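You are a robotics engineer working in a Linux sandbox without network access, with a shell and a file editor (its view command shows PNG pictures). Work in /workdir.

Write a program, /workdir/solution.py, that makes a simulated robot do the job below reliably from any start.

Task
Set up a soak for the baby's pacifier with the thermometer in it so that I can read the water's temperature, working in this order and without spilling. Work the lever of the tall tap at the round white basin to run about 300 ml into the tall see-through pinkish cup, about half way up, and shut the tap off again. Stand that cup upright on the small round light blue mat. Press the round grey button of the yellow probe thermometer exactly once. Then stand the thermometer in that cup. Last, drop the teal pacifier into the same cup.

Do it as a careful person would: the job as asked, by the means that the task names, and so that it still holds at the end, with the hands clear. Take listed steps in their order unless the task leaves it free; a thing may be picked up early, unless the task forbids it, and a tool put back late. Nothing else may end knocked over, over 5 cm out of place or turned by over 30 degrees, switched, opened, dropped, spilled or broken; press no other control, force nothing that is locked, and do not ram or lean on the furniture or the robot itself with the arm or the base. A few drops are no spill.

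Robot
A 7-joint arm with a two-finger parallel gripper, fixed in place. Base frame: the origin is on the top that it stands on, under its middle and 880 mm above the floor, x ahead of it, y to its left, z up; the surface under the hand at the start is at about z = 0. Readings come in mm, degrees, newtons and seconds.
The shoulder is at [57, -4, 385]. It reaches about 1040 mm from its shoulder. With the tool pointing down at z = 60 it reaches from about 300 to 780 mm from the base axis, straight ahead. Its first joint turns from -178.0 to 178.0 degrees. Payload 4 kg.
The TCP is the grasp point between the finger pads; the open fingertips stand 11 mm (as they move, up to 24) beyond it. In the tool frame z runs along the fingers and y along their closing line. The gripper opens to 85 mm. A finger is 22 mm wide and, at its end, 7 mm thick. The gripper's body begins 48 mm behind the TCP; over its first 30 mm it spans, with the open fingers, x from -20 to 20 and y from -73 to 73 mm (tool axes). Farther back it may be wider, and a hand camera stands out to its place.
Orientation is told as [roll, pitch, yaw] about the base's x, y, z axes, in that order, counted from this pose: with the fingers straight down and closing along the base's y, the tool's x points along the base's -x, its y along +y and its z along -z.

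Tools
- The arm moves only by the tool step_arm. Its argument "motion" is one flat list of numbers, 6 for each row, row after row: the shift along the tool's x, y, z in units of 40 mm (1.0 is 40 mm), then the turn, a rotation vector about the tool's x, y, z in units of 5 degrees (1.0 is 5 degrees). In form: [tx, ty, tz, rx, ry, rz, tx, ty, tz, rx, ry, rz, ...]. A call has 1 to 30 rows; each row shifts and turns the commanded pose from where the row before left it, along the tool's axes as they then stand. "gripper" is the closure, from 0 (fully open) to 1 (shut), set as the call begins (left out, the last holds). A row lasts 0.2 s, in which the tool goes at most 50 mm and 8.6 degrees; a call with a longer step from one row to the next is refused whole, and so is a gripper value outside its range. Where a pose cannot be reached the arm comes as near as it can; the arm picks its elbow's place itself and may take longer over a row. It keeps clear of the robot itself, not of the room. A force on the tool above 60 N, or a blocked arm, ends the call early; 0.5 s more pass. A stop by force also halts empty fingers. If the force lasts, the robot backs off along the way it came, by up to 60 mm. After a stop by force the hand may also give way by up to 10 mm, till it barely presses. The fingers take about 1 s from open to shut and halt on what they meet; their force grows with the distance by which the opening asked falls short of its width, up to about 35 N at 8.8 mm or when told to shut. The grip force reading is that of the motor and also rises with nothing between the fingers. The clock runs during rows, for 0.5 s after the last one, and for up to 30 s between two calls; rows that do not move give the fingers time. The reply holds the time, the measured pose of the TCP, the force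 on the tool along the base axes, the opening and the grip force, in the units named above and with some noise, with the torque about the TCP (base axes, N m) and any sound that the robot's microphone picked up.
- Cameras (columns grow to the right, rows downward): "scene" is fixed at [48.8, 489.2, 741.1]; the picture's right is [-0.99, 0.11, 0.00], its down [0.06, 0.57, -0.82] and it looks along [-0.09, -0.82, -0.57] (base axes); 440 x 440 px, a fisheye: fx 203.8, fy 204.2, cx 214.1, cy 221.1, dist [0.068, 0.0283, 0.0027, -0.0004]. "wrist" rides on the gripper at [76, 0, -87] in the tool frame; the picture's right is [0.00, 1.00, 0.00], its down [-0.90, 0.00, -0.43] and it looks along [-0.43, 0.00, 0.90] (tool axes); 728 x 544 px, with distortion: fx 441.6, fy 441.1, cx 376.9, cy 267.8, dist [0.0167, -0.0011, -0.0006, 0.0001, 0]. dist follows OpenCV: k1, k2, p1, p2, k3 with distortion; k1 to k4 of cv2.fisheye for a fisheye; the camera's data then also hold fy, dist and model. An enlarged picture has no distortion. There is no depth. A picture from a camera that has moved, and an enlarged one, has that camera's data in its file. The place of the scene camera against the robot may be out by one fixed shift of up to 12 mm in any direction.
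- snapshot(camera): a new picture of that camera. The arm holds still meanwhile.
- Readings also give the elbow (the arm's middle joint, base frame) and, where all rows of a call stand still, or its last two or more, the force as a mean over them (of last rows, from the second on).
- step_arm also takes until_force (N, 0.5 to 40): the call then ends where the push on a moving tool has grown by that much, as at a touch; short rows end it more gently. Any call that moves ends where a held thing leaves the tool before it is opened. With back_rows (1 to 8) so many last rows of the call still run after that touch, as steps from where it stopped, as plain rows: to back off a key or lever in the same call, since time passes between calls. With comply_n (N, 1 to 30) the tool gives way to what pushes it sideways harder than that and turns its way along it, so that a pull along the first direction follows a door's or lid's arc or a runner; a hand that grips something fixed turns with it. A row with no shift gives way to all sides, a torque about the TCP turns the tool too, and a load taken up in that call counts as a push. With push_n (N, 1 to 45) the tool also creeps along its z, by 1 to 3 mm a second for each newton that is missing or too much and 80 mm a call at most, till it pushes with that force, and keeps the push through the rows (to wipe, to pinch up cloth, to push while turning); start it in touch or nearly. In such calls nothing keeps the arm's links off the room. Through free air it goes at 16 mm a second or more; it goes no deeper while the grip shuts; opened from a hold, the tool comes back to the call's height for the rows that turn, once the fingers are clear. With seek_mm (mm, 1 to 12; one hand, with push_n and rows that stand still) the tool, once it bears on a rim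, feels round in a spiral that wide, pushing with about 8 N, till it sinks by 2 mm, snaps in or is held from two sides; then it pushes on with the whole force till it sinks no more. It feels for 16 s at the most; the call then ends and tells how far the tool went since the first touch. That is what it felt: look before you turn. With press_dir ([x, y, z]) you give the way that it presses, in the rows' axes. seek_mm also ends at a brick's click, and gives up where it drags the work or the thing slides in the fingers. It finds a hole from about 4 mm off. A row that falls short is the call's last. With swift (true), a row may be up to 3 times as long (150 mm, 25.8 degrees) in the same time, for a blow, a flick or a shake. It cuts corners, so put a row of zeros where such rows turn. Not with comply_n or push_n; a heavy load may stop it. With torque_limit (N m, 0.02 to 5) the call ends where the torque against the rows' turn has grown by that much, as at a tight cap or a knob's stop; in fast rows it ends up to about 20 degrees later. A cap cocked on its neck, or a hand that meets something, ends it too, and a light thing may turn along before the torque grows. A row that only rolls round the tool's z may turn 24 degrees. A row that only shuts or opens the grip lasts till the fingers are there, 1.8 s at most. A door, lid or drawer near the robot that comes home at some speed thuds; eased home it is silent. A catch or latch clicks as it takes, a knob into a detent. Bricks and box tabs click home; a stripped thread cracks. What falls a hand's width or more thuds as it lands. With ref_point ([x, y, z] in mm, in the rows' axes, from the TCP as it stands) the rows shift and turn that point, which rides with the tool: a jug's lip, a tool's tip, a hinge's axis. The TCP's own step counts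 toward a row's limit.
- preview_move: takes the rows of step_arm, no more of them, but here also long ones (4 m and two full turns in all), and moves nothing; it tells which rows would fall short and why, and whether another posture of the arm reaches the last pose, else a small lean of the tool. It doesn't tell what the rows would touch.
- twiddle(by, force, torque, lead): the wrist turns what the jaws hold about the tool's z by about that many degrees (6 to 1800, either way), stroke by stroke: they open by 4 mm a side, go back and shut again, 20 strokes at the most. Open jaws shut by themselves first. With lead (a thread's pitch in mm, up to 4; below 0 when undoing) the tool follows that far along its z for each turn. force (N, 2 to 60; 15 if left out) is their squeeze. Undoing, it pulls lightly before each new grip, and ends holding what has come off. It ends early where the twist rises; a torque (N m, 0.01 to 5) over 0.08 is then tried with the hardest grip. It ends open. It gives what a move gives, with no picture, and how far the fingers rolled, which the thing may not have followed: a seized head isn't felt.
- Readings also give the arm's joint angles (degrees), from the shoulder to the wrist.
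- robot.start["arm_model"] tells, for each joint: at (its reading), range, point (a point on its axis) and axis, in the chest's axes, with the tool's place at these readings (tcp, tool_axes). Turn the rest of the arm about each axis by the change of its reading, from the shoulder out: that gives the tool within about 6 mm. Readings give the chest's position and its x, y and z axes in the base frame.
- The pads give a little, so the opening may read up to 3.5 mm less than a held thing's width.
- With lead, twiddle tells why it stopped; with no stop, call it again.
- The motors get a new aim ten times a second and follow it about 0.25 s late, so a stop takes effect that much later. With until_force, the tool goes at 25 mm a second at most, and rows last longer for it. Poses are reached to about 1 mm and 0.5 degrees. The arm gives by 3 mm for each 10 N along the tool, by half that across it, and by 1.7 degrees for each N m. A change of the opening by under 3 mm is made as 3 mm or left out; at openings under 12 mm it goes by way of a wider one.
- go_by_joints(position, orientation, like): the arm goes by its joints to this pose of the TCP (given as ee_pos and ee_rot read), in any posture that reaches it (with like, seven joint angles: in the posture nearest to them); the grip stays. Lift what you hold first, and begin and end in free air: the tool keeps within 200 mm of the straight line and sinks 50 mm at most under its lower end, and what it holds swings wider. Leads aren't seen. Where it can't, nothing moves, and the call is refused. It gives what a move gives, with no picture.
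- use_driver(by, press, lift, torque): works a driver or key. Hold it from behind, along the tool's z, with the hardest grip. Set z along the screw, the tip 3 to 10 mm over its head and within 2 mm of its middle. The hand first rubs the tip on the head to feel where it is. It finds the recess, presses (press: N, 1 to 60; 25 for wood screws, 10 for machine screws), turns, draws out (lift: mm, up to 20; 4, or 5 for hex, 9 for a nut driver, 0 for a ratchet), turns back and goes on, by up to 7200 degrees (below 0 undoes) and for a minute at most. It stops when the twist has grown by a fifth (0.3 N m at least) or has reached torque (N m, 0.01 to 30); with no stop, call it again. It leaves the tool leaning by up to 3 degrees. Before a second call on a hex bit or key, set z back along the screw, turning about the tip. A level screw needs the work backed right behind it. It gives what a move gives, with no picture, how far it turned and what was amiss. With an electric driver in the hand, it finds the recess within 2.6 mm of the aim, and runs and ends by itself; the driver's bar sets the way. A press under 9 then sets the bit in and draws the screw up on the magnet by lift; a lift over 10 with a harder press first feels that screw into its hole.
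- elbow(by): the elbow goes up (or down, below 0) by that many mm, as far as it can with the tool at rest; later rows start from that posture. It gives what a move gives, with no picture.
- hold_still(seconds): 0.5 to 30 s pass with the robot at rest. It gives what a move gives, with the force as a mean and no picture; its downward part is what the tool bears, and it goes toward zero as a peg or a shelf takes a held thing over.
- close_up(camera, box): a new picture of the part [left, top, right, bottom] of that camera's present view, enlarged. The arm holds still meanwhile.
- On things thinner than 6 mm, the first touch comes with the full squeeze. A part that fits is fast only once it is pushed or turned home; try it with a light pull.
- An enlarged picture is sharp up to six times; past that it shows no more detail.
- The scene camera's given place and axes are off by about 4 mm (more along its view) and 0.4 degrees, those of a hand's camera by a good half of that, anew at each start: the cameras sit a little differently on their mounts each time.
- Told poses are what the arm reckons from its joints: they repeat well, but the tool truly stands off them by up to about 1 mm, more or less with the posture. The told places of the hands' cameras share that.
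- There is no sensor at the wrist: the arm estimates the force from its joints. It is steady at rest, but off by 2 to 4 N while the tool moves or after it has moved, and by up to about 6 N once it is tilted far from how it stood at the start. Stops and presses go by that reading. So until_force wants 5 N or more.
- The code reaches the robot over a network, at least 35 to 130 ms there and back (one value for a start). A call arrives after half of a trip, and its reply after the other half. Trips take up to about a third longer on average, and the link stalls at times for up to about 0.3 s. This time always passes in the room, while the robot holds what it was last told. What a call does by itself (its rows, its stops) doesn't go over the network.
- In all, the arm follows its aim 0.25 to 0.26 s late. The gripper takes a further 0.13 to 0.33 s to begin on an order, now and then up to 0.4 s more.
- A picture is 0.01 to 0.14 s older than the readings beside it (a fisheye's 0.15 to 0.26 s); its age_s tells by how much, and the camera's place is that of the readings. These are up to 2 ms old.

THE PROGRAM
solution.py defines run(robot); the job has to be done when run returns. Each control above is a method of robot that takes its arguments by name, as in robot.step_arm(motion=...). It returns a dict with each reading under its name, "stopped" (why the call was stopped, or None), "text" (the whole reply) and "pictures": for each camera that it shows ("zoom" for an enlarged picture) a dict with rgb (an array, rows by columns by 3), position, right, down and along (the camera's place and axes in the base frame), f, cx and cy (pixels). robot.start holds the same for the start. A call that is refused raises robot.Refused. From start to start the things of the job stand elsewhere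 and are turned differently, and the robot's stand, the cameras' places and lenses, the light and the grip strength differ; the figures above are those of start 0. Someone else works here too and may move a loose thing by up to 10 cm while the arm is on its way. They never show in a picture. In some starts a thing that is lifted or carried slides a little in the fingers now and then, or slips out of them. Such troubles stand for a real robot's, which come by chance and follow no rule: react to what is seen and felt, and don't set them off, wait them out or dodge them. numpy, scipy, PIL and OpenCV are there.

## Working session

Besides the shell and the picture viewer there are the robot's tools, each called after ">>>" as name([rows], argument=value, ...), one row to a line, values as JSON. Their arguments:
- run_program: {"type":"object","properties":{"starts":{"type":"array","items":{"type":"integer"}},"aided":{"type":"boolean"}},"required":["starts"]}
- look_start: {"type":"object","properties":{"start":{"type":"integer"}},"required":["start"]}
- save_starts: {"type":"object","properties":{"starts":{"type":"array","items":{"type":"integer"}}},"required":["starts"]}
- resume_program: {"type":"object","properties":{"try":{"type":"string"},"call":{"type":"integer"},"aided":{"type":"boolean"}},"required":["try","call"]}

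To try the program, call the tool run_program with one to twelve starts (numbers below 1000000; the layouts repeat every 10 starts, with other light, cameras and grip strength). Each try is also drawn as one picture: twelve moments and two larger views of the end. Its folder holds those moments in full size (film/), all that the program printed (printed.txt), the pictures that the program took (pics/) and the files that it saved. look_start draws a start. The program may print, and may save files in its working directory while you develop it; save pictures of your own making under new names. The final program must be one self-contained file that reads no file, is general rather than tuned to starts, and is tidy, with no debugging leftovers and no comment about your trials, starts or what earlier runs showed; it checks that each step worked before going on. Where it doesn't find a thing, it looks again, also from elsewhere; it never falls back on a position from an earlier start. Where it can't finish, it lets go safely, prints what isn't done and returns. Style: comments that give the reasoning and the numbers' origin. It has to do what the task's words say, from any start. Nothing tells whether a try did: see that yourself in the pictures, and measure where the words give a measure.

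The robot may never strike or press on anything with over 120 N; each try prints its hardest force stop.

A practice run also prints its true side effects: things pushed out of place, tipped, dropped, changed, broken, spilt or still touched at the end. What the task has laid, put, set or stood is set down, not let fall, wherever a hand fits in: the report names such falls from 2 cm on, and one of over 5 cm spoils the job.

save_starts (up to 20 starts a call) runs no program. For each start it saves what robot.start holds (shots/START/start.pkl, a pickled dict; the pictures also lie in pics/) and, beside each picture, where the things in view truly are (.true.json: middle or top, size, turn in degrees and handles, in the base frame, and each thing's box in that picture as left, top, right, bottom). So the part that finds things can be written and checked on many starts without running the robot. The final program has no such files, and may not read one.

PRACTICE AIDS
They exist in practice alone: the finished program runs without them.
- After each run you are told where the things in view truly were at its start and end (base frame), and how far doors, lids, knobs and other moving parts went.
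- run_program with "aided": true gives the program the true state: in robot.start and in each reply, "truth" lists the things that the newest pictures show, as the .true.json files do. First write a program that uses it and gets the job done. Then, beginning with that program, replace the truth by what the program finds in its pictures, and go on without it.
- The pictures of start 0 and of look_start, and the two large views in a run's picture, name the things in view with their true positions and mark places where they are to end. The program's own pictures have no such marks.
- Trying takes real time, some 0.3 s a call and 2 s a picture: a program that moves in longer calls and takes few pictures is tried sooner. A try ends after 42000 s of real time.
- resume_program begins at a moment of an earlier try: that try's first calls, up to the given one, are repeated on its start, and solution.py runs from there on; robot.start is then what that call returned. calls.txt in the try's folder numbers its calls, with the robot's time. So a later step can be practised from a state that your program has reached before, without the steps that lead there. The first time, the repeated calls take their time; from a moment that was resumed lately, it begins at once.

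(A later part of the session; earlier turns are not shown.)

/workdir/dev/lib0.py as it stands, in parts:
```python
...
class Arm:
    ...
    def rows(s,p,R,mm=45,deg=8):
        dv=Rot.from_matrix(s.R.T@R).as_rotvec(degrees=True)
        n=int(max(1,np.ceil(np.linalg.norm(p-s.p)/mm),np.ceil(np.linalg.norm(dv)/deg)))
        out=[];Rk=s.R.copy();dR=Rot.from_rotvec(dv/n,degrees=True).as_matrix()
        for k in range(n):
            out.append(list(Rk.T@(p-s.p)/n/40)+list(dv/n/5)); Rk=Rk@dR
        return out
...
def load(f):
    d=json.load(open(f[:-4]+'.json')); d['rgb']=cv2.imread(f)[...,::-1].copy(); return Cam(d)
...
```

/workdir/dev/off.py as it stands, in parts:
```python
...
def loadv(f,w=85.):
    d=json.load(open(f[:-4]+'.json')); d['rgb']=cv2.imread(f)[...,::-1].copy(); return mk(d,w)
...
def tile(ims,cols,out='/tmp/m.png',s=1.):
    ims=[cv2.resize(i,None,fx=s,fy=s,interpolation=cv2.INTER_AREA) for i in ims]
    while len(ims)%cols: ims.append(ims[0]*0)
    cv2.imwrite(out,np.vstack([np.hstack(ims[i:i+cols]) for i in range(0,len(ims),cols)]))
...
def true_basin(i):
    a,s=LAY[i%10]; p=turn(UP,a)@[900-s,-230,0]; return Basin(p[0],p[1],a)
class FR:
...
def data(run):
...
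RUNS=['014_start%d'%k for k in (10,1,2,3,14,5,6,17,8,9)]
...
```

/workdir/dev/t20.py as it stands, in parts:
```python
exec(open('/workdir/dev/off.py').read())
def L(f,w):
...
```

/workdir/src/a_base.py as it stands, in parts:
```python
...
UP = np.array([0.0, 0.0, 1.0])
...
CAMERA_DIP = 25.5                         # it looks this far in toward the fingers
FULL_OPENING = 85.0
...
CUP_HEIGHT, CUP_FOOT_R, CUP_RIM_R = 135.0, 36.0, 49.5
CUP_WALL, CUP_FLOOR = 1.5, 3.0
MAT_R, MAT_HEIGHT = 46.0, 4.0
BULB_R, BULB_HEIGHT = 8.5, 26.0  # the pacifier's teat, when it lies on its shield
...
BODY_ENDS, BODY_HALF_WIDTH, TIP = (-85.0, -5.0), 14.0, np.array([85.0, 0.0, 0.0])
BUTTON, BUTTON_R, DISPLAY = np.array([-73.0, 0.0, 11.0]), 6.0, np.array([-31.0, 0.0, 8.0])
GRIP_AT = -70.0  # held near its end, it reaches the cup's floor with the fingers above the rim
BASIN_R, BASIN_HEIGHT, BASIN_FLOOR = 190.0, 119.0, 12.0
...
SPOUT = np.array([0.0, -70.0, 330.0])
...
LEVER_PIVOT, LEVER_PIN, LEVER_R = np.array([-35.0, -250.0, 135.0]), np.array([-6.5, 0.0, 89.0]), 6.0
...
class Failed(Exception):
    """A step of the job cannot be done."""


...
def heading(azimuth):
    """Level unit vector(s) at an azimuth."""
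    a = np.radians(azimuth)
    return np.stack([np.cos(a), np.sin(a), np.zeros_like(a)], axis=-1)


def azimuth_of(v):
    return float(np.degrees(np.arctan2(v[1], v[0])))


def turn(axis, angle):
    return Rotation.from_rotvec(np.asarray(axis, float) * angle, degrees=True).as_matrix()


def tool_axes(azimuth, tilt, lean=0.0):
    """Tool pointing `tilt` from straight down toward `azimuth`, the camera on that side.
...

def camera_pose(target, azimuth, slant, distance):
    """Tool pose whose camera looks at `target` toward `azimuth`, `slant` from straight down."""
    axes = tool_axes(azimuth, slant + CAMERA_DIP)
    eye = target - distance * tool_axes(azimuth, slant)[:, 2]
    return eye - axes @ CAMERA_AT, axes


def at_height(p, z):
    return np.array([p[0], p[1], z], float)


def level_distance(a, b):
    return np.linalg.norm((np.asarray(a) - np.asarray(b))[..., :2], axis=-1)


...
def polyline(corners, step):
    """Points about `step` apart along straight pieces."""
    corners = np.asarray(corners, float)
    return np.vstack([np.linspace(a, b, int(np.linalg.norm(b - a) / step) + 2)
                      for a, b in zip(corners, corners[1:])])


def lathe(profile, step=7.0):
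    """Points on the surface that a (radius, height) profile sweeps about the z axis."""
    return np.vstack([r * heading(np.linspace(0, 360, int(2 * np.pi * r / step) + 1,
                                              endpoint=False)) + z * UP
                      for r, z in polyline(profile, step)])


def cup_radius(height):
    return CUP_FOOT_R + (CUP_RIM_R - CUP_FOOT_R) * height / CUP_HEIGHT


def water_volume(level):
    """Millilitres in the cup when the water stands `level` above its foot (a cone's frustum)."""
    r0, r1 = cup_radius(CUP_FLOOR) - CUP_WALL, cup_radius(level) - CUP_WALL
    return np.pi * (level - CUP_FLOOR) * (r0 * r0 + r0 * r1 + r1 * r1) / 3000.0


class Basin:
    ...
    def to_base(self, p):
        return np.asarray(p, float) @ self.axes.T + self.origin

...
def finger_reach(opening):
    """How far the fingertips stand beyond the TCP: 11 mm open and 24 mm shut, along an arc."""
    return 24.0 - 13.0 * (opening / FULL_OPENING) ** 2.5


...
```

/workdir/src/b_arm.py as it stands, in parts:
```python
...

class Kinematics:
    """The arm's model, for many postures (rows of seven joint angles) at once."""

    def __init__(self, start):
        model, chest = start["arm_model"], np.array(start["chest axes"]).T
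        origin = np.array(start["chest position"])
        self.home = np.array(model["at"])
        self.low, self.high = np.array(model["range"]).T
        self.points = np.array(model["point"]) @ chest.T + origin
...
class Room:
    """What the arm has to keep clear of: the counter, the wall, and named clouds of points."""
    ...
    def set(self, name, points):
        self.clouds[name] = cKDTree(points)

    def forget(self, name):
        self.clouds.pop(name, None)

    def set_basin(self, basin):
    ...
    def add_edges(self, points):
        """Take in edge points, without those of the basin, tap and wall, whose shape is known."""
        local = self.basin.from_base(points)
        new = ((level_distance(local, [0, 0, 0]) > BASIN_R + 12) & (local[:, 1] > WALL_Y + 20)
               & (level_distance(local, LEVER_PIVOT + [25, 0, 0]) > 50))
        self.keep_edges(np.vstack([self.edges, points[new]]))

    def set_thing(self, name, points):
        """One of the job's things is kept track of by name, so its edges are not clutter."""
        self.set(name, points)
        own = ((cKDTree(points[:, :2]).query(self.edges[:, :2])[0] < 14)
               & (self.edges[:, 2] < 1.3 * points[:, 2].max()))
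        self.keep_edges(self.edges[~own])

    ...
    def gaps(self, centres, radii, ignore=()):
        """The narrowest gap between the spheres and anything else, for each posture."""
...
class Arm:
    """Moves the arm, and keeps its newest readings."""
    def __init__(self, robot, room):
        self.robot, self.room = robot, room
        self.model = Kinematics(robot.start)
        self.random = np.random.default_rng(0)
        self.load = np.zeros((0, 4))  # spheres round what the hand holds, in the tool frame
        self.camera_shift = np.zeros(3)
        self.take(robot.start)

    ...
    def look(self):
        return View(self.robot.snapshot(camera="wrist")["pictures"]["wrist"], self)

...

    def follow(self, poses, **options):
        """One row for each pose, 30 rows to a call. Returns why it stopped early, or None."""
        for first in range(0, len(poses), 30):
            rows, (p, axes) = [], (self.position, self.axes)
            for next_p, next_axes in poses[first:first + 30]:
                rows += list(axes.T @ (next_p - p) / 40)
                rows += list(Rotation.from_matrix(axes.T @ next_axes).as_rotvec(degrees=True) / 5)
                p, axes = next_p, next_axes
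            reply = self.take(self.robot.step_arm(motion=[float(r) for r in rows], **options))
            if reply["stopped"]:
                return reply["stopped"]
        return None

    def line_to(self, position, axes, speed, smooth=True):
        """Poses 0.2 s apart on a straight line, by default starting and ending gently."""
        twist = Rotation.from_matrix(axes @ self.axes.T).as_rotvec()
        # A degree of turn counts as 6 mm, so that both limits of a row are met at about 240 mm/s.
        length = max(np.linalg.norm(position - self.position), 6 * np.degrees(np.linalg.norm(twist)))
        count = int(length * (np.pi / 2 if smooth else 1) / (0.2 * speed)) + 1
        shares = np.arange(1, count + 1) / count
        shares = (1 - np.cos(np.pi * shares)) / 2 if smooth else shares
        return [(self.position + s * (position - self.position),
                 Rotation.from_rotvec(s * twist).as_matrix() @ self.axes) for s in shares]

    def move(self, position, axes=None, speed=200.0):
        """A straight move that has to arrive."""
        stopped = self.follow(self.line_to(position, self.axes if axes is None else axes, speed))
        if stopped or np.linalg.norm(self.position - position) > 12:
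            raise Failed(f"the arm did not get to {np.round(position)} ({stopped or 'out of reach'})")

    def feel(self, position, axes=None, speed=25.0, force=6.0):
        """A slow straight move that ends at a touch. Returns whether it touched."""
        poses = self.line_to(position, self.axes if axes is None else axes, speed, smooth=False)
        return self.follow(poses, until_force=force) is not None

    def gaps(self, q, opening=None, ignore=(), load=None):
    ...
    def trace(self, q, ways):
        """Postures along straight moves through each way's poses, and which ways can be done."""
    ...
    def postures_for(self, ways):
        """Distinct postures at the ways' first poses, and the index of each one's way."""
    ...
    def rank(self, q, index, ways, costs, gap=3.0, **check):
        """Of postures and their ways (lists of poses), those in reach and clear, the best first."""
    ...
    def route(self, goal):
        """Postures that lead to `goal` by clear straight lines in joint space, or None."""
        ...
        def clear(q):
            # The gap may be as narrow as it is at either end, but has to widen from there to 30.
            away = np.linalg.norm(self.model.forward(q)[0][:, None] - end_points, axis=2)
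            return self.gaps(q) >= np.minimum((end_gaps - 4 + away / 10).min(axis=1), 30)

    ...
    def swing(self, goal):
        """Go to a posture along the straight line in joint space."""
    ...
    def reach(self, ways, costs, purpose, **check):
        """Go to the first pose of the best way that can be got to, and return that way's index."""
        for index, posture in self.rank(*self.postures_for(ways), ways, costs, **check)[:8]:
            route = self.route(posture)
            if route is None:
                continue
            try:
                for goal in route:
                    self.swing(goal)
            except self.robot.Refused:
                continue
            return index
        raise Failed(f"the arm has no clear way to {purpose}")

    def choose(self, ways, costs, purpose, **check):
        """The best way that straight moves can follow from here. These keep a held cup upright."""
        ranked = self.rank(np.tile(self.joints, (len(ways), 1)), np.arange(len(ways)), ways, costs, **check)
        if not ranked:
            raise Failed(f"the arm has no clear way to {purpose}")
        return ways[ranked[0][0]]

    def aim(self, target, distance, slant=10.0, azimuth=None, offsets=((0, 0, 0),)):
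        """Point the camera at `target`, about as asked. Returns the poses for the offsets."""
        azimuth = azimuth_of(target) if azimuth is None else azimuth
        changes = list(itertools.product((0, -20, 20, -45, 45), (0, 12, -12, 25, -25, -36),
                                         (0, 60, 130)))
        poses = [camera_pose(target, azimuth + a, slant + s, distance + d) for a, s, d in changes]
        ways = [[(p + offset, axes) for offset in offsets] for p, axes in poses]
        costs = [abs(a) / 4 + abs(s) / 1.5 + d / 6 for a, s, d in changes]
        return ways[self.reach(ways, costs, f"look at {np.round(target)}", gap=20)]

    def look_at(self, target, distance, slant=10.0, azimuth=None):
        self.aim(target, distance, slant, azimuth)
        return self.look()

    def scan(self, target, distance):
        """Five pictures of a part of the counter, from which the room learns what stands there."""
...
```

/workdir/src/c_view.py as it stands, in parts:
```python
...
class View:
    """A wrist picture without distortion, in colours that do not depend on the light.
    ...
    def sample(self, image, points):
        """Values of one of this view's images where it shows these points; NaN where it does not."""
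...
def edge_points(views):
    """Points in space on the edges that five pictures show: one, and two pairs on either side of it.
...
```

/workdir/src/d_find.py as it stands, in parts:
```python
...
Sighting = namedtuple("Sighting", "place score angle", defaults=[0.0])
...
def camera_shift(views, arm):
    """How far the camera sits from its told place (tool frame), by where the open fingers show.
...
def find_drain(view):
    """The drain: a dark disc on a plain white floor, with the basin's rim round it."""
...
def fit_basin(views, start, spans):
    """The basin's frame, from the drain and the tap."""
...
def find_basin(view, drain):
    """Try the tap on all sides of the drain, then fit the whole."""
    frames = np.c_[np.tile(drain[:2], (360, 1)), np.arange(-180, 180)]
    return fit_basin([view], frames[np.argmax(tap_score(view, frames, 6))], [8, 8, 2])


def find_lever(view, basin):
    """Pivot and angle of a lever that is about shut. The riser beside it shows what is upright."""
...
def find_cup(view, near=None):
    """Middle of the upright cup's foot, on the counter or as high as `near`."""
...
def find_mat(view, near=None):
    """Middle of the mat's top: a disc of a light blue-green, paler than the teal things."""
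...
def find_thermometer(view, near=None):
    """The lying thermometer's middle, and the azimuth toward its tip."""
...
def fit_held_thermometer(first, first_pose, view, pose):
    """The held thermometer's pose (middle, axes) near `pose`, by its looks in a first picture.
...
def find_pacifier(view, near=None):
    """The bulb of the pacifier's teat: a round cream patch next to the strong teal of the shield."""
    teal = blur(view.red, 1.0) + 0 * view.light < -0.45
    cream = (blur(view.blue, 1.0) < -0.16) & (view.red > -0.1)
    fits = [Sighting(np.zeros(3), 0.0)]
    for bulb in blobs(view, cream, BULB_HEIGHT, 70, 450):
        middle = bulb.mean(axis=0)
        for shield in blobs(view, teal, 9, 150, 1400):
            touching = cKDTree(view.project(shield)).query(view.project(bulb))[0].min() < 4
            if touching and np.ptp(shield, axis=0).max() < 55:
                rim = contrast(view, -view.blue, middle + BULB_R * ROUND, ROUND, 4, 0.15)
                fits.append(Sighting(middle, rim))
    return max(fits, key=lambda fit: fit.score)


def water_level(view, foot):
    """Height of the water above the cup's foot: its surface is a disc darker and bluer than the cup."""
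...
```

```bash
cd /workdir; python3 - <<'E'
def sub(f,a,b):
    s=open(f).read(); assert s.count(a)==1,(f,a,s.count(a)); open(f,'w').write(s.replace(a,b))
A='src/a_base.py'; B='src/b_arm.py'; D='src/d_find.py'
sub(A,'''def camera_pose(target, azimuth, slant, distance):
    """Tool pose whose camera looks at `target` toward `azimuth`, `slant` from straight down."""
    axes = tool_axes(azimuth, slant + CAMERA_DIP)''','''def camera_pose(target, azimuth, slant, distance):
    """Tool pose whose camera looks at `target` toward `azimuth`, `slant` from straight down.

    The target shows 8 degrees above the picture's middle, as the fingers fill its lower part.
    """
    axes = tool_axes(azimuth, slant + CAMERA_DIP - 8)''')
s=open(B).read()
i=s.index("    def follow("); j=s.index("    def line_to(")
s=s[:i]+'''    def follow(self, poses, start=None, **options):
        """One row for each pose, counted from `start` or from here. Returns why it stopped, or None."""
        rows, (p, axes) = [], start or (self.position, self.axes)
        for next_p, next_axes in poses:
            rows.append([*axes.T @ (next_p - p) / 40,
                         *Rotation.from_matrix(axes.T @ next_axes).as_rotvec(degrees=True) / 5])
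            p, axes = next_p, next_axes
        for first in range(0, len(rows), 30):
            reply = self.take(self.robot.step_arm(motion=np.ravel(rows[first:first + 30]).tolist(), **options))
            if reply["stopped"]:
                return reply["stopped"]
        return None

'''+s[j:]
s=s.replace('''        return ways[self.reach(ways, costs, f"look at {np.round(target)}", gap=20)]
''','''        opening = self.opening if len(self.load) else FULL_OPENING  # open fingers hide the least
        chosen = self.reach(ways, costs, f"look at {np.round(target)}", gap=20, opening=opening)
        if opening > self.opening + 3:
            self.grip(opening)
        return ways[chosen]
''')
s=s.replace("self.load = np.zeros((0, 4))  #","self.load = NO_LOAD  #")
s=s.replace("class Kinematics:","NO_LOAD = np.zeros((0, 4))\n\n\nclass Kinematics:")
open(B,'w').write(s)
sub(D,'''    """The bulb of the pacifier's teat: a round cream patch next to the strong teal of the shield."""''',
'''    """The teat's bulb, a round cream patch next to strong teal, and the long way of the teal shield."""''')
sub(D,'''                fits.append(Sighting(middle, rim))''','''                long_way = np.linalg.eigh(np.cov(shield[:, :2].T))[1][:, 1]
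                fits.append(Sighting(middle, rim, azimuth_of(long_way)))''')
s=open(D).read()
s+='''

def display_is_lit(view, thermometer):
    """The digits glow cyan on a black field; they cover about a quarter of it."""
    field = DISPLAY + np.array(list(itertools.product(np.arange(-7, 7, 0.5), np.arange(-15, 15, 0.5), [0])))
    points = thermometer.place + field @ turn(UP, thermometer.angle).T
    return np.mean((view.sample(view.red, points) < -0.15) & (view.sample(view.light, points) > -0.9)) > 0.04


def coloured_points(views, colour, foot, heights):
    """Points in and over the cup, 4 mm apart, that have a colour in every one of the views."""
    ticks = np.arange(-56, 57, 4.0)
    points = foot + np.array(list(itertools.product(ticks, ticks, np.arange(*heights, 4.0))))
    points = points[level_distance(points, foot) < cup_radius(points[:, 2] - foot[2]) + 4]
    return points[np.all([view.sample(np.float32(colour(view)), points) > 0.5 for view in views], axis=0)]
'''
open(D,'w').write(s)
E
cat > src/e_grips.py <<'E'

# ---------------------------------------------------------------- how things are held
# A way is a list of tool poses joined by straight moves. Each planner offers many ways, and a cost
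# for each; the arm picks the cheapest that is in reach and clear.

CUP_POINTS = lathe([(0, 0), (CUP_FOOT_R, 0), (CUP_RIM_R, CUP_HEIGHT)])
THERMOMETER_POINTS = np.vstack([polyline([(BODY_ENDS[0], y, 9), (BODY_ENDS[1], y, 9)], 7) for y in (-14, 0, 14)]
                               + [polyline([np.zeros(3), TIP], 7)])
PACIFIER_POINTS = lathe([(32, -20), (20, -12), (BULB_R, BULB_R)])  # from the bulb; the ring is at any side
CUP_TILT = 38.0        # the basin is near the end of the arm's reach, so the hand has to point outward
CARRY_HEIGHT = 160.0   # of the cup's foot: over the basin's rim even if the cup slides in the fingers
BASIN_DOOR = np.array([-100.0, 30.0, CARRY_HEIGHT])  # from here the cup goes in under the spout


def lifted(pose, height):
    return pose[0] + height * UP, pose[1]


def backed(pose, distance):
    return pose[0] - distance * pose[1][:, 2], pose[1]


def fingertips_at(point, axes, opening):
    return point - finger_reach(opening) * axes[:, 2], axes


def pinch(point, axes, width, lowest):
    """Pose with the pads on either side of a point and their lowest corner at the height `lowest`."""
    tips_z = lowest + 11 * abs(axes[2, 0])  # a finger is 22 mm wide
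    return fingertips_at(point + axes[:, 2] * (tips_z - point[2]) / axes[2, 2], axes, width)


def cup_grip(foot, azimuth):
    """The cup is wider than the hand opens, so its left wall is pinched at the rim, along its slope."""
    slope = np.degrees(np.arctan((CUP_RIM_R - CUP_FOOT_R) / CUP_HEIGHT))
    return (foot + (CUP_RIM_R - 5) * heading(azimuth + 90) + (CUP_HEIGHT - 8) * UP,
            tool_axes(azimuth, CUP_TILT, -slope))


def about_radial(place, sides=(0, 12, -12, 25, -25, 45, -45, 70, -70, 100, -100)):
    """Azimuths round the one from the robot to a place, each with its cost."""
    return [(azimuth_of(place) + side, abs(side) / 8) for side in sides]


def ways_to_cup(cup):
    grips = [(cup_grip(cup.place, azimuth), cost) for azimuth, cost in about_radial(cup.place)]
    return [[lifted(grip, 75), grip] for grip, _ in grips], [cost for _, cost in grips]


def ways_to_button(thermometer):
    """Shut fingertips on the button; where the hand has to tilt, their lower edge."""
    button = thermometer.place + turn(UP, thermometer.angle) @ BUTTON
    options = list(itertools.product((0, 45, -45, 90, -90, 180), (0, 10, -10, 20, -20, 30)))
    ways = []
    for side, tilt in options:
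        axes = tool_axes(thermometer.angle + 180 + side, tilt)
        touch = fingertips_at(button + 9 * np.sign(tilt) * axes[:, 0], axes, 0)
        ways.append([lifted(touch, 130), lifted(touch, 45), touch])
    return ways, [abs(side) / 15 + abs(tilt) for side, tilt in options]


def ways_to_thermometer(thermometer):
    """Fingers across the body near its end, and the camera beyond that end, where it will be on top.

    The more the hand points toward the tip now, the more it can point down at the cup later.
    """
    grip = thermometer.place + GRIP_AT * heading(thermometer.angle)
    tilts = (15, 22, 8, 0, -8, -15, -22)
    grips = [pinch(grip, tool_axes(thermometer.angle, 0) @ turn(UP, 180) @ turn([0, 1, 0], -tilt),
                   2 * BODY_HALF_WIDTH, 4.5) for tilt in tilts]
    return [[lifted(g, 150), lifted(g, 50), g] for g in grips], [abs(tilt - 15) / 2 for tilt in tilts]


def ways_into_cup(foot, held):
    """The tip goes down the cup's middle; then the body leans on the far rim, display upward.

    `held` is the thermometer's (middle, axes) in the tool frame. It meets the rim at a lean of 14.
    """
    ways, costs = [], []
    for (azimuth, cost), lean in itertools.product(about_radial(foot), (13, 6)):
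        hanging = np.column_stack([-UP, -heading(azimuth - 90), -heading(azimuth)])
        way = []
        for height, angle in ((CUP_HEIGHT + 35, 6), (30, 6), (CUP_FLOOR + 5, lean)):
            axes = turn(heading(azimuth + 90), angle) @ hanging @ held[1].T
            way.append((foot + height * UP - axes @ (held[0] + held[1] @ TIP), axes))
        ways.append(way + [backed(lifted(way[-1], 45), 55)])
        costs.append(cost + 2 * (13 - lean))
    return ways, costs


def ways_to_pacifier(pacifier, lowest):
    """The teat is taken from above, or aslant where the basin or a bottle overhangs."""
    options = list(itertools.product(about_radial(pacifier.place, range(-180, 180, 20)), (0, 15, -15, 30, -30, 45)))
    grips = [pinch(pacifier.place, tool_axes(azimuth, tilt), 12, lowest) for (azimuth, _), tilt in options]
    return ([[backed(g, 170), backed(g, 55), g] for g in grips],
            [cost / 3 + abs(tilt) / 4 for (_, cost), tilt in options])


def ways_to_drop(foot, away, held):
    """The pacifier goes just inside the rim, 10 mm off the middle and `away` from the thermometer.

    `held` is its (bulb, axes) in the tool frame, x along the shield. With x toward the thermometer,
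    the ring points to where the cup is free.
    """
    bulb = foot + 10 * heading(away) + (CUP_HEIGHT + 12) * UP
    ways, costs = [], []
    for side, tilt in itertools.product(range(0, 360, 20), (0, 15, -15, 30, -30)):
        axes = turn(UP, away + side) @ held[1].T @ turn([0, 1, 0], tilt)
        drop = (bulb - axes @ held[0], axes)
        ways.append([lifted(drop, 100), drop])
        costs.append(10 * heading(side)[1] ** 2 + abs(tilt) / 3)
    return ways, costs


def lever_poses(grip, pivot, basin, angles):
    """Poses of a hand that holds the lever, as that opens by these angles."""
    turns = [turn(-basin.axes[:, 0], angle) for angle in angles]
    return [(pivot + rot @ (grip[0] - pivot), rot @ grip[1]) for rot in turns]


def ways_to_lever(lever, basin):
    """The pin is taken from the side, 68 mm up and in the middle of the pads, which close along its path."""
    pin = lever.place + basin.axes @ turn([1, 0, 0], -lever.angle) @ LEVER_PIN * 68 / LEVER_PIN[2]
    options = list(itertools.product((-25, -15, -35, -5), (62, 54, 70)))
    grips = [backed((pin, tool_axes(basin.azimuth + side, tilt)), 12) for side, tilt in options]
    return ([[backed(g, 90), g] for g in grips],
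            [abs(side + 25) / 3 + abs(tilt - 62) / 3 for side, tilt in options])
E
cat > src/f_job.py <<'E'

# ---------------------------------------------------------------- the job

# For each loose thing: its finder, the score that counts as found (other things in this room score
# less), its shape, the distance and slant of a close look, and the openings that show it is held.
Thing = namedtuple("Thing", "find enough points distance slant widths")
THINGS = {
    "cup": Thing(find_cup, 0.45, CUP_POINTS, 360, 25, (3, 15)),
    "mat": Thing(find_mat, 0.42, lathe([(0, 0), (MAT_R, 0)]), 330, 15, None),
    "thermometer": Thing(find_thermometer, 0.53, THERMOMETER_POINTS, 280, 5, (23, 33)),
    "pacifier": Thing(find_pacifier, 0.5, PACIFIER_POINTS, 300, 10, (5, 22)),
}
# Middles of pictures (basin's frame) that together cover the counter between the basin and the robot.
COUNTER_PARTS = [(-270, -120, 0), (-200, 200, 0), (-500, 110, 0)]
MORE_PARTS = [(-170, -220, 0), (-600, 220, 0), (-380, -200, 0), (-60, 120, 0), (-620, -20, 0), (-330, 60, 0)]

WANTED_ML, CLOSE_ENOUGH_ML = 300.0, 22.0
TAP_ANGLE, USUAL_FLOW = 12.0, 18.0  # a gentle stream, and about how many ml a second that gives
TAP_RAMP = 1.3                      # seconds' worth of water that runs while opening and shutting


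class Job:
    def __init__(self, robot):
        self.robot, self.room = robot, Room()
        self.arm = Arm(robot, self.room)
        self.seen = {}         # name: the newest Sighting
        self.view = None       # the picture of the newest Sighting
        self.holding = None    # the name of what is in the hand, and the way by which it was taken
        self.way_out = []      # poses that lead back into free air
        self.lever = None      # the shut lever, as last seen
        self.tap_open = False  # until a picture has shown the lever shut again
        self.pressed = False

    # ------------------------------------------------------------ looking

    def survey(self):
        """Find the basin from high up, then learn what stands on the counter."""
        arm, room = self.arm, self.room
        views = [View(self.robot.start["pictures"]["wrist"], arm)]
        ahead = azimuth_of(arm.position - arm.model.points[1])
        for side in (0, -50, 50, -100, 100):
            try:  # upper arm upright and hand straight down: the highest view there is
                arm.swing(np.array([ahead + side, -3, 0, 85, 0, 83, np.copysign(160, arm.joints[6])]))
            except self.robot.Refused:
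                continue
            views.append(arm.look())
            drain = find_drain(views[-1])
            if drain.score < 0.65:
                continue
            views.append(arm.look_at(drain.place + 200 * UP, 560, 38))
            arm.camera_shift = camera_shift(views, arm)[0]
            view = arm.look()
            drain = find_drain(view)
            basin, score = find_basin(view, drain.place)
            if drain.score > 0.65 and score > 0.5:
                break
        else:
            raise Failed("the basin and its tap were not found")
        room.set_basin(basin)
        beside = arm.look_at(basin.to_base([0, -160, 240]), 450, 50, basin.azimuth - 50)
        room.set_basin(fit_basin([view, beside], [*basin.origin[:2], basin.azimuth], [5, 5, 1.5])[0])
        for part in COUNTER_PARTS:
            views = arm.scan(room.basin.to_base(part), 540)
            for name in THINGS:
                if not any(self.spot(name, view) for view in views[:3]) and name in self.seen:
                    self.note(name, self.seen[name])
        room.floor = 0.0

    def in_basin(self, place):
        return level_distance(place, self.room.basin.origin) < BASIN_R - CUP_RIM_R

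    def note(self, name, sighting):
        if name == "cup":
            on_mat = "mat" in self.seen and level_distance(sighting.place, self.seen["mat"].place) < 30
            ground = BASIN_FLOOR if self.in_basin(sighting.place) else MAT_HEIGHT * on_mat
            sighting = sighting._replace(place=at_height(sighting.place, ground))
        self.seen[name] = sighting
        self.room.set_thing(name, sighting.place + THINGS[name].points @ turn(UP, sighting.angle).T)

    def spot(self, name, view, near=None):
        """The thing as this picture shows it, or None."""
        sighting = THINGS[name].find(view, near)
        if sighting.score < THINGS[name].enough or np.linalg.norm(sighting.place) > 1050:
            return None
        self.view = view
        self.note(name, sighting)
        return self.seen[name]

    def look_closely(self, name):
        """Look where the thing last was; if it does not show, from either side and farther off."""
        thing, last = THINGS[name], self.seen[name].place
        middle = last + thing.points[:, 2].mean() * UP
        # In the basin the tap is in the way from above, and the water's level shows best aslant.
        slant = 45 if self.in_basin(last) else thing.slant
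        for side, farther in ((0, 0), (50, 90), (-50, 90)):
            try:
                view = self.arm.look_at(middle, thing.distance + farther, slant, azimuth_of(last) + side)
            except NoWay:
                continue
            if self.spot(name, view, last):
                return self.seen[name]
        return None

    def locate(self, name):
        """Where the thing is now. Someone may have moved it, so the whole counter is searched if need be."""
        if name in self.seen and self.look_closely(name):
            return self.seen[name]
        for side, part in itertools.product((0, -40), COUNTER_PARTS + MORE_PARTS):
            middle = self.room.basin.to_base(part)
            try:
                view = self.arm.look_at(middle, 480, 5, azimuth_of(middle) + side)
            except NoWay:
                continue
            if self.spot(name, view) and self.look_closely(name):
                return self.seen[name]
        raise Failed(f"the {name} was not found")

    def look_into_cup(self, foot, azimuth=None):
        """Two pictures from well apart, which together tell what is inside the cup."""
        return [self.arm.look_at(foot + 100 * UP, 300, slant, azimuth) for slant in (45, 0)]

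    def thermometer_in_cup(self, foot):
        """Points of the yellow body where it stands in the cup, or None if it does not."""
        body = coloured_points(self.look_into_cup(foot), lambda view: view.yellow > 0.35, foot, (80, 185))
        if len(body) < 100:  # the body alone would fill about 500
            return None
        self.room.set("thermometer", body)
        return body

    # ------------------------------------------------------------ taking and letting go

    def come_over(self, name, ways_to, opening):
        """Bring the open hand to the last pose before a thing. Returns the way, fitted to a look from there."""
        arm = self.arm
        for _ in range(4):
            before = self.locate(name)
            ways, costs = ways_to(before)
            chosen = arm.reach(ways, costs, f"the {name}", opening=opening, ignore=(name,))
            arm.grip(opening)
            self.way_out = [ways[chosen][0]]
            for pose in ways[chosen][1:-1]:
                arm.move(*pose)
            now = self.spot(name, arm.look(), before.place)
            if now:
                way = ways_to(now)[0][chosen]
                if np.linalg.norm(way[0][0] - ways[chosen][0][0]) < 10:  # else its clearance is in doubt
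                    arm.move(*way[-2])
                    self.way_out = way[-2::-1]
                    return way
            self.back_out()
        raise Failed(f"the {name} was never where it had just been seen")

    def back_out(self, speed=150.0):
        while self.way_out:
            self.arm.move(*self.way_out.pop(0), speed=speed)

    def has_hold(self, name):
        low, high = THINGS[name].widths
        return low < self.arm.opening < high

    def take(self, name, ways_to, opening):
        """Close the hand on a thing. Returns the thing's place and axes in the tool frame."""
        arm = self.arm
        way = self.come_over(name, ways_to, opening)
        if arm.feel(*way[-1], force=8) and np.linalg.norm(arm.position - way[-1][0]) > 4:
            raise Failed(f"the fingers met something on their way to the {name}")
        arm.grip(0)
        if not self.has_hold(name):
            width = arm.opening
            arm.grip(opening)
            raise Failed(f"the fingers closed to {width:.0f} mm, so not on the {name}")
        self.holding = name, way, opening
        thing = self.seen[name]
        held = arm.axes.T @ (thing.place - arm.position), arm.axes.T @ turn(UP, thing.angle)
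        points = held[0] + THINGS[name].points @ held[1].T
        points = points[np.unique(np.round(points / 22), axis=0, return_index=True)[1]]
        arm.load = np.c_[points, np.full(len(points), 8.0)]
        self.room.forget(name)
        return held

    def check_hold(self):
        if not self.has_hold(self.holding[0]):
            raise Failed(f"the {self.holding[0]} has slipped out of the fingers")

    def release(self, way_out):
        self.arm.grip(self.holding[2])
        self.holding, self.arm.load, self.way_out = None, NO_LOAD, way_out
        self.back_out()

    def set_down(self, pose):
        """Lower what is held till it bears. If that is early, a second touch has to confirm it."""
        arm = self.arm
        for _ in range(4):
            height = arm.position[2]
            touched = arm.feel(*lifted(pose, -10), speed=15, force=6)
            self.check_hold()
            if touched and (arm.position[2] < pose[0][2] + 3 or height - arm.position[2] < 2):
                return
            if not touched:
                break
        raise Failed(f"the {self.holding[0]} did not come to stand where it should")

    def recover(self):
        """After a failure: put back what is still held, get into free air, and see that the tap is shut."""
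        arm = self.arm
        if self.holding:
            name, way, _ = self.holding
            arm.grip(0)
            if self.has_hold(name):
                self.back_out()
                if name == "cup":
                    self.carry_cup(self.seen["cup"].place)
                else:
                    arm.reach([way], [0], f"put the {name} back", gap=-20, load=NO_LOAD)
                    arm.move(*way[-2])
                    arm.feel(*way[-1])
                    self.release(way[-2::-1])
            self.holding, arm.load = None, NO_LOAD
            self.note(name, self.seen[name])
        self.back_out()
        self.make_sure_tap_is_shut()

    # ------------------------------------------------------------ the cup

    def carry_cup(self, goal, watch_mat=False):
        """Carry the held cup, upright, and stand it with its foot at `goal`."""
        arm, door = self.arm, self.room.basin.to_base(BASIN_DOOR)
        held = cup_grip(np.zeros(3), 0)
        start = arm.position - arm.axes @ held[1].T @ held[0]
        far = level_distance(start, goal) > 60
        ways, costs = [], []
        for (azimuth, cost), extra in itertools.product(about_radial(goal), (0, 50, 100) if far else (0,)):
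            ends = [door if self.in_basin(end) else at_height(end, CARRY_HEIGHT + extra) for end in (start, goal)]
            # Seen from behind and from the right, the mat is hidden neither by cup nor by fingers.
            lookout = [ends[1] - 70 * heading(azimuth) - 110 * heading(azimuth + 90)] * watch_mat
            leave = (arm.position + ends[0] - start, arm.axes)
            way = [leave] + [cup_grip(foot, azimuth) for foot in lookout + ends[1:]] if far else []
            ways.append(way + [cup_grip(goal + 25 * UP, azimuth)])
            costs.append(cost + extra / 10)
        way = arm.choose(ways, costs, "carry the cup")
        for leg, pose in enumerate(way):
            arm.move(*pose, speed=130)
            self.check_hold()
            if far and watch_mat and leg == 1:
                mat = self.spot("mat", arm.look(), goal)
                if mat and level_distance(mat.place, goal) > 4:
                    return self.carry_cup(mat.place)
        self.set_down(lifted(way[-1], -25))
        self.note("cup", Sighting(goal, 1.0))
        self.release([lifted(way[-1], 50)])

    def move_cup(self, goal, watch_mat=False):
        self.take("cup", ways_to_cup, 38)
        self.way_out = [lifted((self.arm.position, self.arm.axes), 25)]
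        self.back_out(speed=60)
        self.check_hold()
        self.carry_cup(goal, watch_mat)

    def cup_under_spout(self):
        """See that the cup stands where the stream falls, well clear of its wall."""
        goal = at_height(self.room.basin.to_base(SPOUT), BASIN_FLOOR)
        for _ in range(4):
            if "cup" in self.seen and not self.in_basin(self.seen["cup"].place):
                self.move_cup(goal)
            elif level_distance(self.locate("cup").place, goal) < 10:
                return self.seen["cup"].place
            else:
                self.move_cup(goal)
        raise Failed("the cup does not stay under the spout")

    def cup_on_mat(self):
        """See that the cup's whole foot is on the mat, which is 10 mm wider all round."""
        for _ in range(4):
            mat = self.locate("mat").place
            if level_distance(self.seen["cup"].place, mat) < 30:
                cup = self.spot("cup", self.view, mat) or self.locate("cup")
                if level_distance(cup.place, mat) < 8:
                    return cup.place
            self.move_cup(mat, watch_mat=True)
        raise Failed("the cup does not stay on the mat")

    # ------------------------------------------------------------ the tap

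    def see_lever(self):
        """Whether a picture from here shows the lever shut. Its angle reads true to about 2 degrees."""
        lever = find_lever(self.arm.look(), self.room.basin)
        if lever.score < 0.5 or lever.angle > 3.5:
            return False
        self.lever, self.tap_open = lever, False
        return True

    def work_lever(self, seconds):
        """Take the lever, hold it open for some seconds (if any), and press it shut."""
        arm, basin = self.arm, self.room.basin
        opening = 70 if self.tap_open else 42  # wide enough to catch a lever that was left open
        ways, costs = ways_to_lever(self.lever or Sighting(basin.to_base(LEVER_PIVOT), 0.0), basin)
        chosen = arm.reach(ways, costs, "the lever", opening=42, ignore=("lever",))
        arm.grip(opening)
        if not self.see_lever() and not self.tap_open:
            raise Failed("the lever was not seen shut")
        before, grip = ways_to_lever(self.lever, basin)[0][chosen]
        arm.move(*before)
        self.way_out = [before]
        if arm.feel(*grip, force=10):
            raise Failed("the fingers met something on their way to the lever")
        self.tap_open, angle = True, TAP_ANGLE if seconds else 0.0
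        arm.grip(6)

        def poses(first, last, rows):
            return lever_poses(grip, self.lever.place, basin, np.linspace(first, last, rows + 1))

        try:
            if not 8 < arm.opening < 16:
                raise Failed(f"the fingers closed to {arm.opening:.0f} mm, so not on the lever")
            if seconds and not arm.follow(poses(0, angle, 3)[1:], start=grip):
                arm.take(self.robot.hold_still(seconds=max(seconds - TAP_RAMP, 0.5)))
        finally:
            # Aiming 2.5 degrees past upright takes up the give of the arm and the pads.
            shutting = poses(angle, -2.5, 4)
            arm.follow(shutting[1:], start=shutting[0])
            arm.grip(42)
        self.back_out()
        self.see_lever()

    def make_sure_tap_is_shut(self):
        for _ in range(2):
            if self.tap_open:
                self.work_lever(0)
        if self.tap_open:
            raise Failed("the tap may not be shut")

    def water_in_cup(self):
        level, score = water_level(self.view, self.seen["cup"].place)
        return water_volume(level) if score > 0.4 else 0.0

    def fill_cup(self):
        """The hand cannot watch the cup from the lever, so the water is run in timed parts and measured."""
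        self.cup_under_spout()
        volume, flow = self.water_in_cup(), None
        for _ in range(6):
            missing = WANTED_ML - volume
            if missing < CLOSE_ENOUGH_ML:
                print(f"The cup holds about {volume:.0f} ml.")
                return
            # Till the flow has been measured, go for half, so that twice the usual flow does no harm.
            seconds = np.clip(missing / flow if flow else missing / 2 / USUAL_FLOW, TAP_RAMP + 0.5, 25)
            self.work_lever(float(seconds))
            self.make_sure_tap_is_shut()
            self.cup_under_spout()
            before, volume = volume, self.water_in_cup()
            if volume < before + 10:
                raise Failed("no water was seen to have run into the cup")
            flow = (volume - before) / seconds
        raise Failed(f"the cup holds only about {volume:.0f} ml")

    # ------------------------------------------------------------ thermometer and pacifier

    def press_button(self):
        """Press till it clicks or lights up, harder each time it does neither, and never again after that."""
        arm = self.arm
        for force in (10, 20, 35):
            if self.pressed:
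                break
            above, touch = self.come_over("thermometer", ways_to_button, 52)[-2:]
            was_lit = display_is_lit(self.view, self.seen["thermometer"])
            arm.grip(0)
            arm.move(*lifted(touch, 8), speed=80)
            # Rows of 1 mm through the button's 2 mm of travel and the arm's give, then up in the same call.
            depth = int(4 + 0.3 * force)
            heights = list(range(7, -depth - 1, -1)) + [-depth + 6 * k for k in (1, 2, 3, 4)]
            arm.follow([lifted(touch, height) for height in heights], until_force=force, back_rows=4)
            self.pressed = any(line.startswith("heard") and "click" in line
                               for line in arm.reply["text"].splitlines())
            arm.move(*above)
            arm.grip(52)
            view = arm.look()
            thermometer = self.spot("thermometer", view) or self.seen["thermometer"]
            self.pressed |= bool(display_is_lit(view, thermometer) != was_lit)
            self.back_out()
        if not self.pressed:
            raise Failed("the button neither clicked nor lit the display")

    def stand_thermometer(self):
        arm = self.arm
        held = self.take("thermometer", ways_to_thermometer, 52)
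        first, first_pose = arm.look(), (arm.position + arm.axes @ held[0], arm.axes @ held[1])
        self.back_out()
        self.check_hold()
        foot = self.locate("cup").place

        def as_held_now(held):  # it may have slid in the fingers since
            self.check_hold()
            (middle, axes), score = fit_held_thermometer(
                first, first_pose, arm.look(), (arm.position + arm.axes @ held[0], arm.axes @ held[1]))
            if score < 0.5:
                raise Failed("the thermometer sits askew in the fingers")
            return arm.axes.T @ (middle - arm.position), arm.axes.T @ axes

        held = as_held_now(held)
        chosen = arm.reach(*ways_into_cup(foot, held), "the cup", opening=52, load=NO_LOAD)
        for leg in range(3):
            held = as_held_now(held)
            way = ways_into_cup(foot, held)[0][chosen]
            self.way_out = way[:leg][::-1]
            touched = arm.feel(*way[leg], force=7)
            if touched and np.linalg.norm(arm.position - way[2][0]) > 12:
                raise Failed("the thermometer met something on its way into the cup")
        self.check_hold()
        self.room.set("thermometer", arm.position + (held[0] + THERMOMETER_POINTS @ held[1].T) @ arm.axes.T)
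        self.release([way[3], lifted(way[3], 40)])
        if self.thermometer_in_cup(foot) is None:
            raise Failed("the thermometer is not seen standing in the cup")

    def drop_pacifier(self):
        arm = self.arm
        # The fingertips stay above the shield, unless a miss suggests that it lies on its side.
        lowest = 3.0 if self.missed_pacifier else 14.0
        self.missed_pacifier = not self.missed_pacifier
        held = self.take("pacifier", lambda pacifier: ways_to_pacifier(pacifier, lowest), 36)
        self.way_out.insert(0, lifted((arm.position, arm.axes), 8))
        self.back_out()
        self.check_hold()
        foot = self.locate("cup").place
        body = self.thermometer_in_cup(foot)
        if body is None:
            raise Failed("the thermometer is no longer seen in the cup")
        away = azimuth_of(foot - body.mean(axis=0))
        ways, costs = ways_to_drop(foot, away, held)
        above, drop = ways[arm.reach(ways, costs, "the cup", opening=36, load=NO_LOAD)]
        self.way_out = [above]
        arm.feel(*drop, force=7)
        self.check_hold()
        self.release([above])
        self.look_into_cup(foot, away + 90)


def run(robot):
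    job = Job(robot)
    job.missed_pacifier = False
    steps = [("look over the counter", job.survey),
             ("run 300 ml into the cup", job.fill_cup),
             ("stand the cup on the mat", job.cup_on_mat),
             ("press the thermometer's button", job.press_button),
             ("stand the thermometer in the cup", job.stand_thermometer),
             ("drop the pacifier into the cup", job.drop_pacifier)]
    troubles = 0
    while steps and troubles < 4:
        try:
            if troubles:
                job.recover()
            steps[0][1]()
            steps, troubles = steps[1:], 0
        except (Failed, robot.Refused) as trouble:
            print(f"Trying to {steps[0][0]}: {trouble}.")
            troubles += 1
    print("Not done: " + "; ".join(what for what, _ in steps) + "." if steps else "All done.")
E
python3 - <<'E'
def sub(f,a,b,c=1):
    s=open(f).read(); assert s.count(a)==c,(f,a,s.count(a)); open(f,'w').write(s.replace(a,b))
sub('/workdir/src/a_base.py','''    """A step of the job cannot be done."""
''','''    """A step of the job has gone wrong."""


class NoWay(Failed):
    """No move to where the arm should go is both in reach and clear."""
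''')
sub('/workdir/src/b_arm.py','raise Failed(f"the arm has no clear way','raise NoWay(f"the arm has no clear way',2)
sub('/workdir/src/e_grips.py','''    grips = [pinch(grip, tool_axes(thermometer.angle, 0) @ turn(UP, 180) @ turn([0, 1, 0], -tilt),
                   2 * BODY_HALF_WIDTH, 4.5) for tilt in tilts]''','''    grips = [pinch(grip, tool_axes(thermometer.angle + 180, -tilt), 2 * BODY_HALF_WIDTH, 3) for tilt in tilts]''')
exec(open('/workdir/dev/off.py').read())
h=np.column_stack([-UP,-heading(-90),-heading(0)]); print(np.linalg.det(h))
print(turn(heading(90),13)@UP)
for f,w in (('011_start0/pics/093',0),('011_start0/pics/102',0),('012_start0/pics/107',52),('012_start0/pics/104',52)):
    v=loadv(f'/workdir/runs/{f}_wrist.png',w); t=find_thermometer(v); field = DISPLAY + np.array(list(itertools.product(np.arange(-7, 7, 0.5), np.arange(-15, 15, 0.5), [0])))
    P=t.place+field@turn(UP,t.angle).T; print(t,np.mean((v.sample(v.red,P)<-.15)&(v.sample(v.light,P)>-.9)),np.nanpercentile(v.sample(v.red,P),[2,10,50]))
E
```

```text
-1.0
[ 0.2 -0.   1. ]
Sighting(place=array([270.5, -58.1,   7. ]), score=np.float32(0.4222732), angle=np.float64(214.084992)) 0.0 [-0.1 -0.   0. ]
Sighting(place=array([272., -58.,   7.]), score=np.float32(0.5467353), angle=np.float64(214.66559999999998)) 0.19166666666666668 [-1.  -0.8 -0.3]
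Sighting(place=array([271.8, -61.6,   7. ]), score=np.float32(0.7890835), angle=np.float64(216.762624)) 0.2898809523809524 [-1.  -0.7 -0.2]
Sighting(place=array([272.1, -61.3,   7. ]), score=np.float32(0.8467003), angle=np.float64(216.64896000000002)) 0.30892857142857144 [-1.  -0.8 -0.2]
```

```bash
cd /workdir; sed -i 's/np.column_stack(\[-UP, -heading(azimuth - 90), -heading(azimuth)\])/np.column_stack([-UP, heading(azimuth - 90), -heading(azimuth)])/' src/e_grips.py
cat > dev/edges.py <<'E'
exec(open('/workdir/dev/off.py').read())
E={}
for r in RUNS:
    i,D=data(r); E[i]=([edge_points([D[t][k] for k in (0,1,3,2,4)]) for t in ('scanB','scanA')],find_thermometer(D['thermo'][0]),find_pacifier(D['paci'][0]),find_cup(D['cup'][0]),find_mat(D['mat'][0]))
    E[i]=(E[i][0],)+tuple(tuple(s) for s in E[i][1:])
pickle.dump(E,open('/workdir/dev/E.pkl','wb'))
E
python3 dev/edges.py
cat > dev/plan.py <<'E'
exec(open('/workdir/dev/off.py').read())
E=pickle.load(open('/workdir/dev/E.pkl','rb'))
for i in E:
    if len(sys.argv)>1 and str(i) not in sys.argv[1:]: continue
    job=Job(FR(i)); room,arm=job.room,job.arm; b=true_basin(i); room.set_basin(b); room.floor=0
    for e in E[i][0]: room.add_edges(e)
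    S=dict(zip(('thermometer','pacifier','cup','mat'),(Sighting(*s) for s in E[i][1:])))
    for n in S: job.note(n,S[n])
    out=[]
    def best(tag,wc,here=False,**ck):
        ways,costs=wc; t=time.time()
        qi=(np.tile(arm.joints,(len(ways),1)),np.arange(len(ways))) if here else arm.postures_for(ways)
        R=arm.rank(*qi,ways,costs,**ck)
        if not R: out.append(tag+' NONE'); return None
        k,q=R[0]; P,_=arm.trace(q[None],[ways[k]]); g=arm.gaps(P[0],**ck).min()
        ro=None if here else arm.route(q)
        out.append('%s n%d #%d c%.0f g%.0f r%s t%.0f'%(tag,len(set(r[0] for r in R)),k,costs[k],g,'-' if here else ro and len(ro),time.time()-t)); arm.joints=P[0,0 if not here else -1]; arm.end=P[0,-1]; return ways[k]
    w=best('cup',ways_to_cup(S['cup']),opening=38,ignore=('cup',))
    sp=at_height(b.to_base(SPOUT),12); job.note('cup',Sighting(sp,1))
    best('lever',ways_to_lever(Sighting(b.to_base(LEVER_PIVOT),1),b),opening=42,ignore=('lever',))
    best('cupB',ways_to_cup(job.seen['cup']),opening=38,ignore=('cup',))
    foot=S['mat'].place; job.note('cup',Sighting(foot,1))
    best('cupM',ways_to_cup(job.seen['cup']),opening=38,ignore=('cup',))
    best('button',ways_to_button(S['thermometer']),opening=52,ignore=('thermometer',))
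    w=best('thermo',ways_to_thermometer(S['thermometer']),opening=52,ignore=('thermometer',))
    if w:
        p,ax=w[-1]; th=S['thermometer']; held=ax.T@(th.place-p),ax.T@turn(UP,th.angle); room.forget('thermometer')
        w=best('into',ways_into_cup(foot,held),opening=52,load=NO_LOAD)
        if w: p,ax=w[2]; pts=p+(held[0]+THERMOMETER_POINTS@held[1].T)@ax.T; room.set('thermometer',pts); away=azimuth_of(foot-pts.mean(0))
    w=best('paci',ways_to_pacifier(S['pacifier'],14),opening=36,ignore=('pacifier',))
    if w:
        p,ax=w[-1]; th=S['pacifier']; held=ax.T@(th.place-p),ax.T@turn(UP,th.angle); room.forget('pacifier')
        best('drop',ways_to_drop(foot,away,held),opening=36,load=NO_LOAD)
    print(i,' | '.join(out))
E
python3 dev/plan.py
```

```text
10 cup n10 #0 c0 g60 r1 t0 | lever n10 #0 c0 g18 r1 t0 | cupB n5 #0 c0 g22 r2 t0 | cupM n11 #0 c0 g60 r1 t0 | button n14 #0 c0 g18 r1 t0 | thermo n4 #0 c0 g6 r1 t0 | into n19 #0 c0 g18 r1 t0 | paci n9 #51 c8 g16 r1 t1 | drop n48 #10 c4 g16 r1 t1
1 cup n11 #1 c2 g60 r1 t0 | lever n10 #0 c0 g18 r1 t0 | cupB n8 #0 c0 g22 r2 t0 | cupM n10 #0 c0 g54 r1 t0 | button n35 #0 c0 g21 r1 t1 | thermo n7 #0 c0 g6 r1 t0 | into n11 #10 c6 g18 r1 t0 | paci n32 #68 c5 g16 r1 t1 | drop n45 #55 c4 g17 r1 t1
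2 cup n10 #0 c0 g60 r1 t0 | lever n10 #0 c0 g18 r1 t0 | cupB n2 #1 c2 g21 r2 t0 | cupM n10 #0 c0 g60 r1 t0 | button n27 #30 c12 g21 r1 t0 | thermo n4 #4 c12 g6 r1 t0 | into n15 #0 c0 g10 r1 t0 | paci n66 #57 c8 g16 r1 t1 | drop n48 #75 c7 g16 r1 t1
3 cup n10 #1 c2 g60 r1 t0 | lever n10 #0 c0 g18 r1 t0 | cupB n7 #0 c0 g22 r2 t0 | cupM n9 #0 c0 g51 r1 t0 | button n34 #0 c0 g15 r1 t0 | thermo n6 #0 c0 g6 r1 t0 | into n19 #0 c0 g18 r1 t0 | paci NONE
14 cup n8 #0 c0 g60 r1 t0 | lever n10 #0 c0 g18 r1 t0 | cupB n5 #0 c0 g22 r2 t0 | cupM n11 #2 c2 g60 r1 t0 | button n27 #0 c0 g16 r2 t0 | thermo n7 #0 c0 g6 r1 t0 | into n12 #10 c6 g18 r2 t0 | paci NONE
5 cup n11 #1 c2 g60 r1 t0 | lever n10 #0 c0 g18 r1 t0 | cupB n4 #0 c0 g22 r2 t0 | cupM n9 #0 c0 g47 r1 t0 | button n27 #0 c0 g20 r1 t0 | thermo n4 #0 c0 g6 r1 t0 | into n16 #0 c0 g18 r1 t0 | paci n80 #55 c4 g16 r1 t1 | drop n47 #65 c10 g16 r1 t1
6 cup n10 #1 c2 g60 r1 t0 | lever n10 #0 c0 g18 r1 t0 | cupB n8 #0 c0 g22 r2 t0 | cupM n9 #2 c2 g60 r1 t0 | button n28 #0 c0 g21 r1 t0 | thermo n7 #0 c0 g6 r1 t0 | into n12 #10 c6 g18 r1 t0 | paci n15 #48 c1 g12 r1 t1 | drop n44 #0 c0 g15 r1 t1
17 cup n10 #2 c2 g60 r2 t0 | lever n10 #0 c0 g18 r1 t0 | cupB n4 #0 c0 g22 r2 t1 | cupM n9 #0 c0 g29 r1 t0 | button n23 #0 c0 g15 r1 t0 | thermo n7 #0 c0 g6 r1 t0 | into n16 #0 c0 g18 r1 t0 | paci NONE
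8 cup n11 #0 c0 g60 r1 t0 | lever n10 #0 c0 g18 r1 t0 | cupB n8 #0 c0 g22 r2 t0 | cupM n10 #0 c0 g60 r1 t0 | button n9 #32 c22 g19 r1 t0 | thermo n3 #5 c15 g6 r1 t0 | into NONE | paci n30 #73 c6 g16 r1 t1 | drop n72 #70 c10 g17 r1 t0
9 cup n10 #0 c0 g60 r1 t0 | lever n10 #0 c0 g18 r1 t0 | cupB n5 #0 c0 g22 r2 t0 | cupM n8 #0 c0 g25 r1 t0 | button n28 #12 c3 g21 r1 t0 | thermo n7 #0 c0 g6 r1 t0 | into n16 #0 c0 g18 r1 t0 | paci NONE
```

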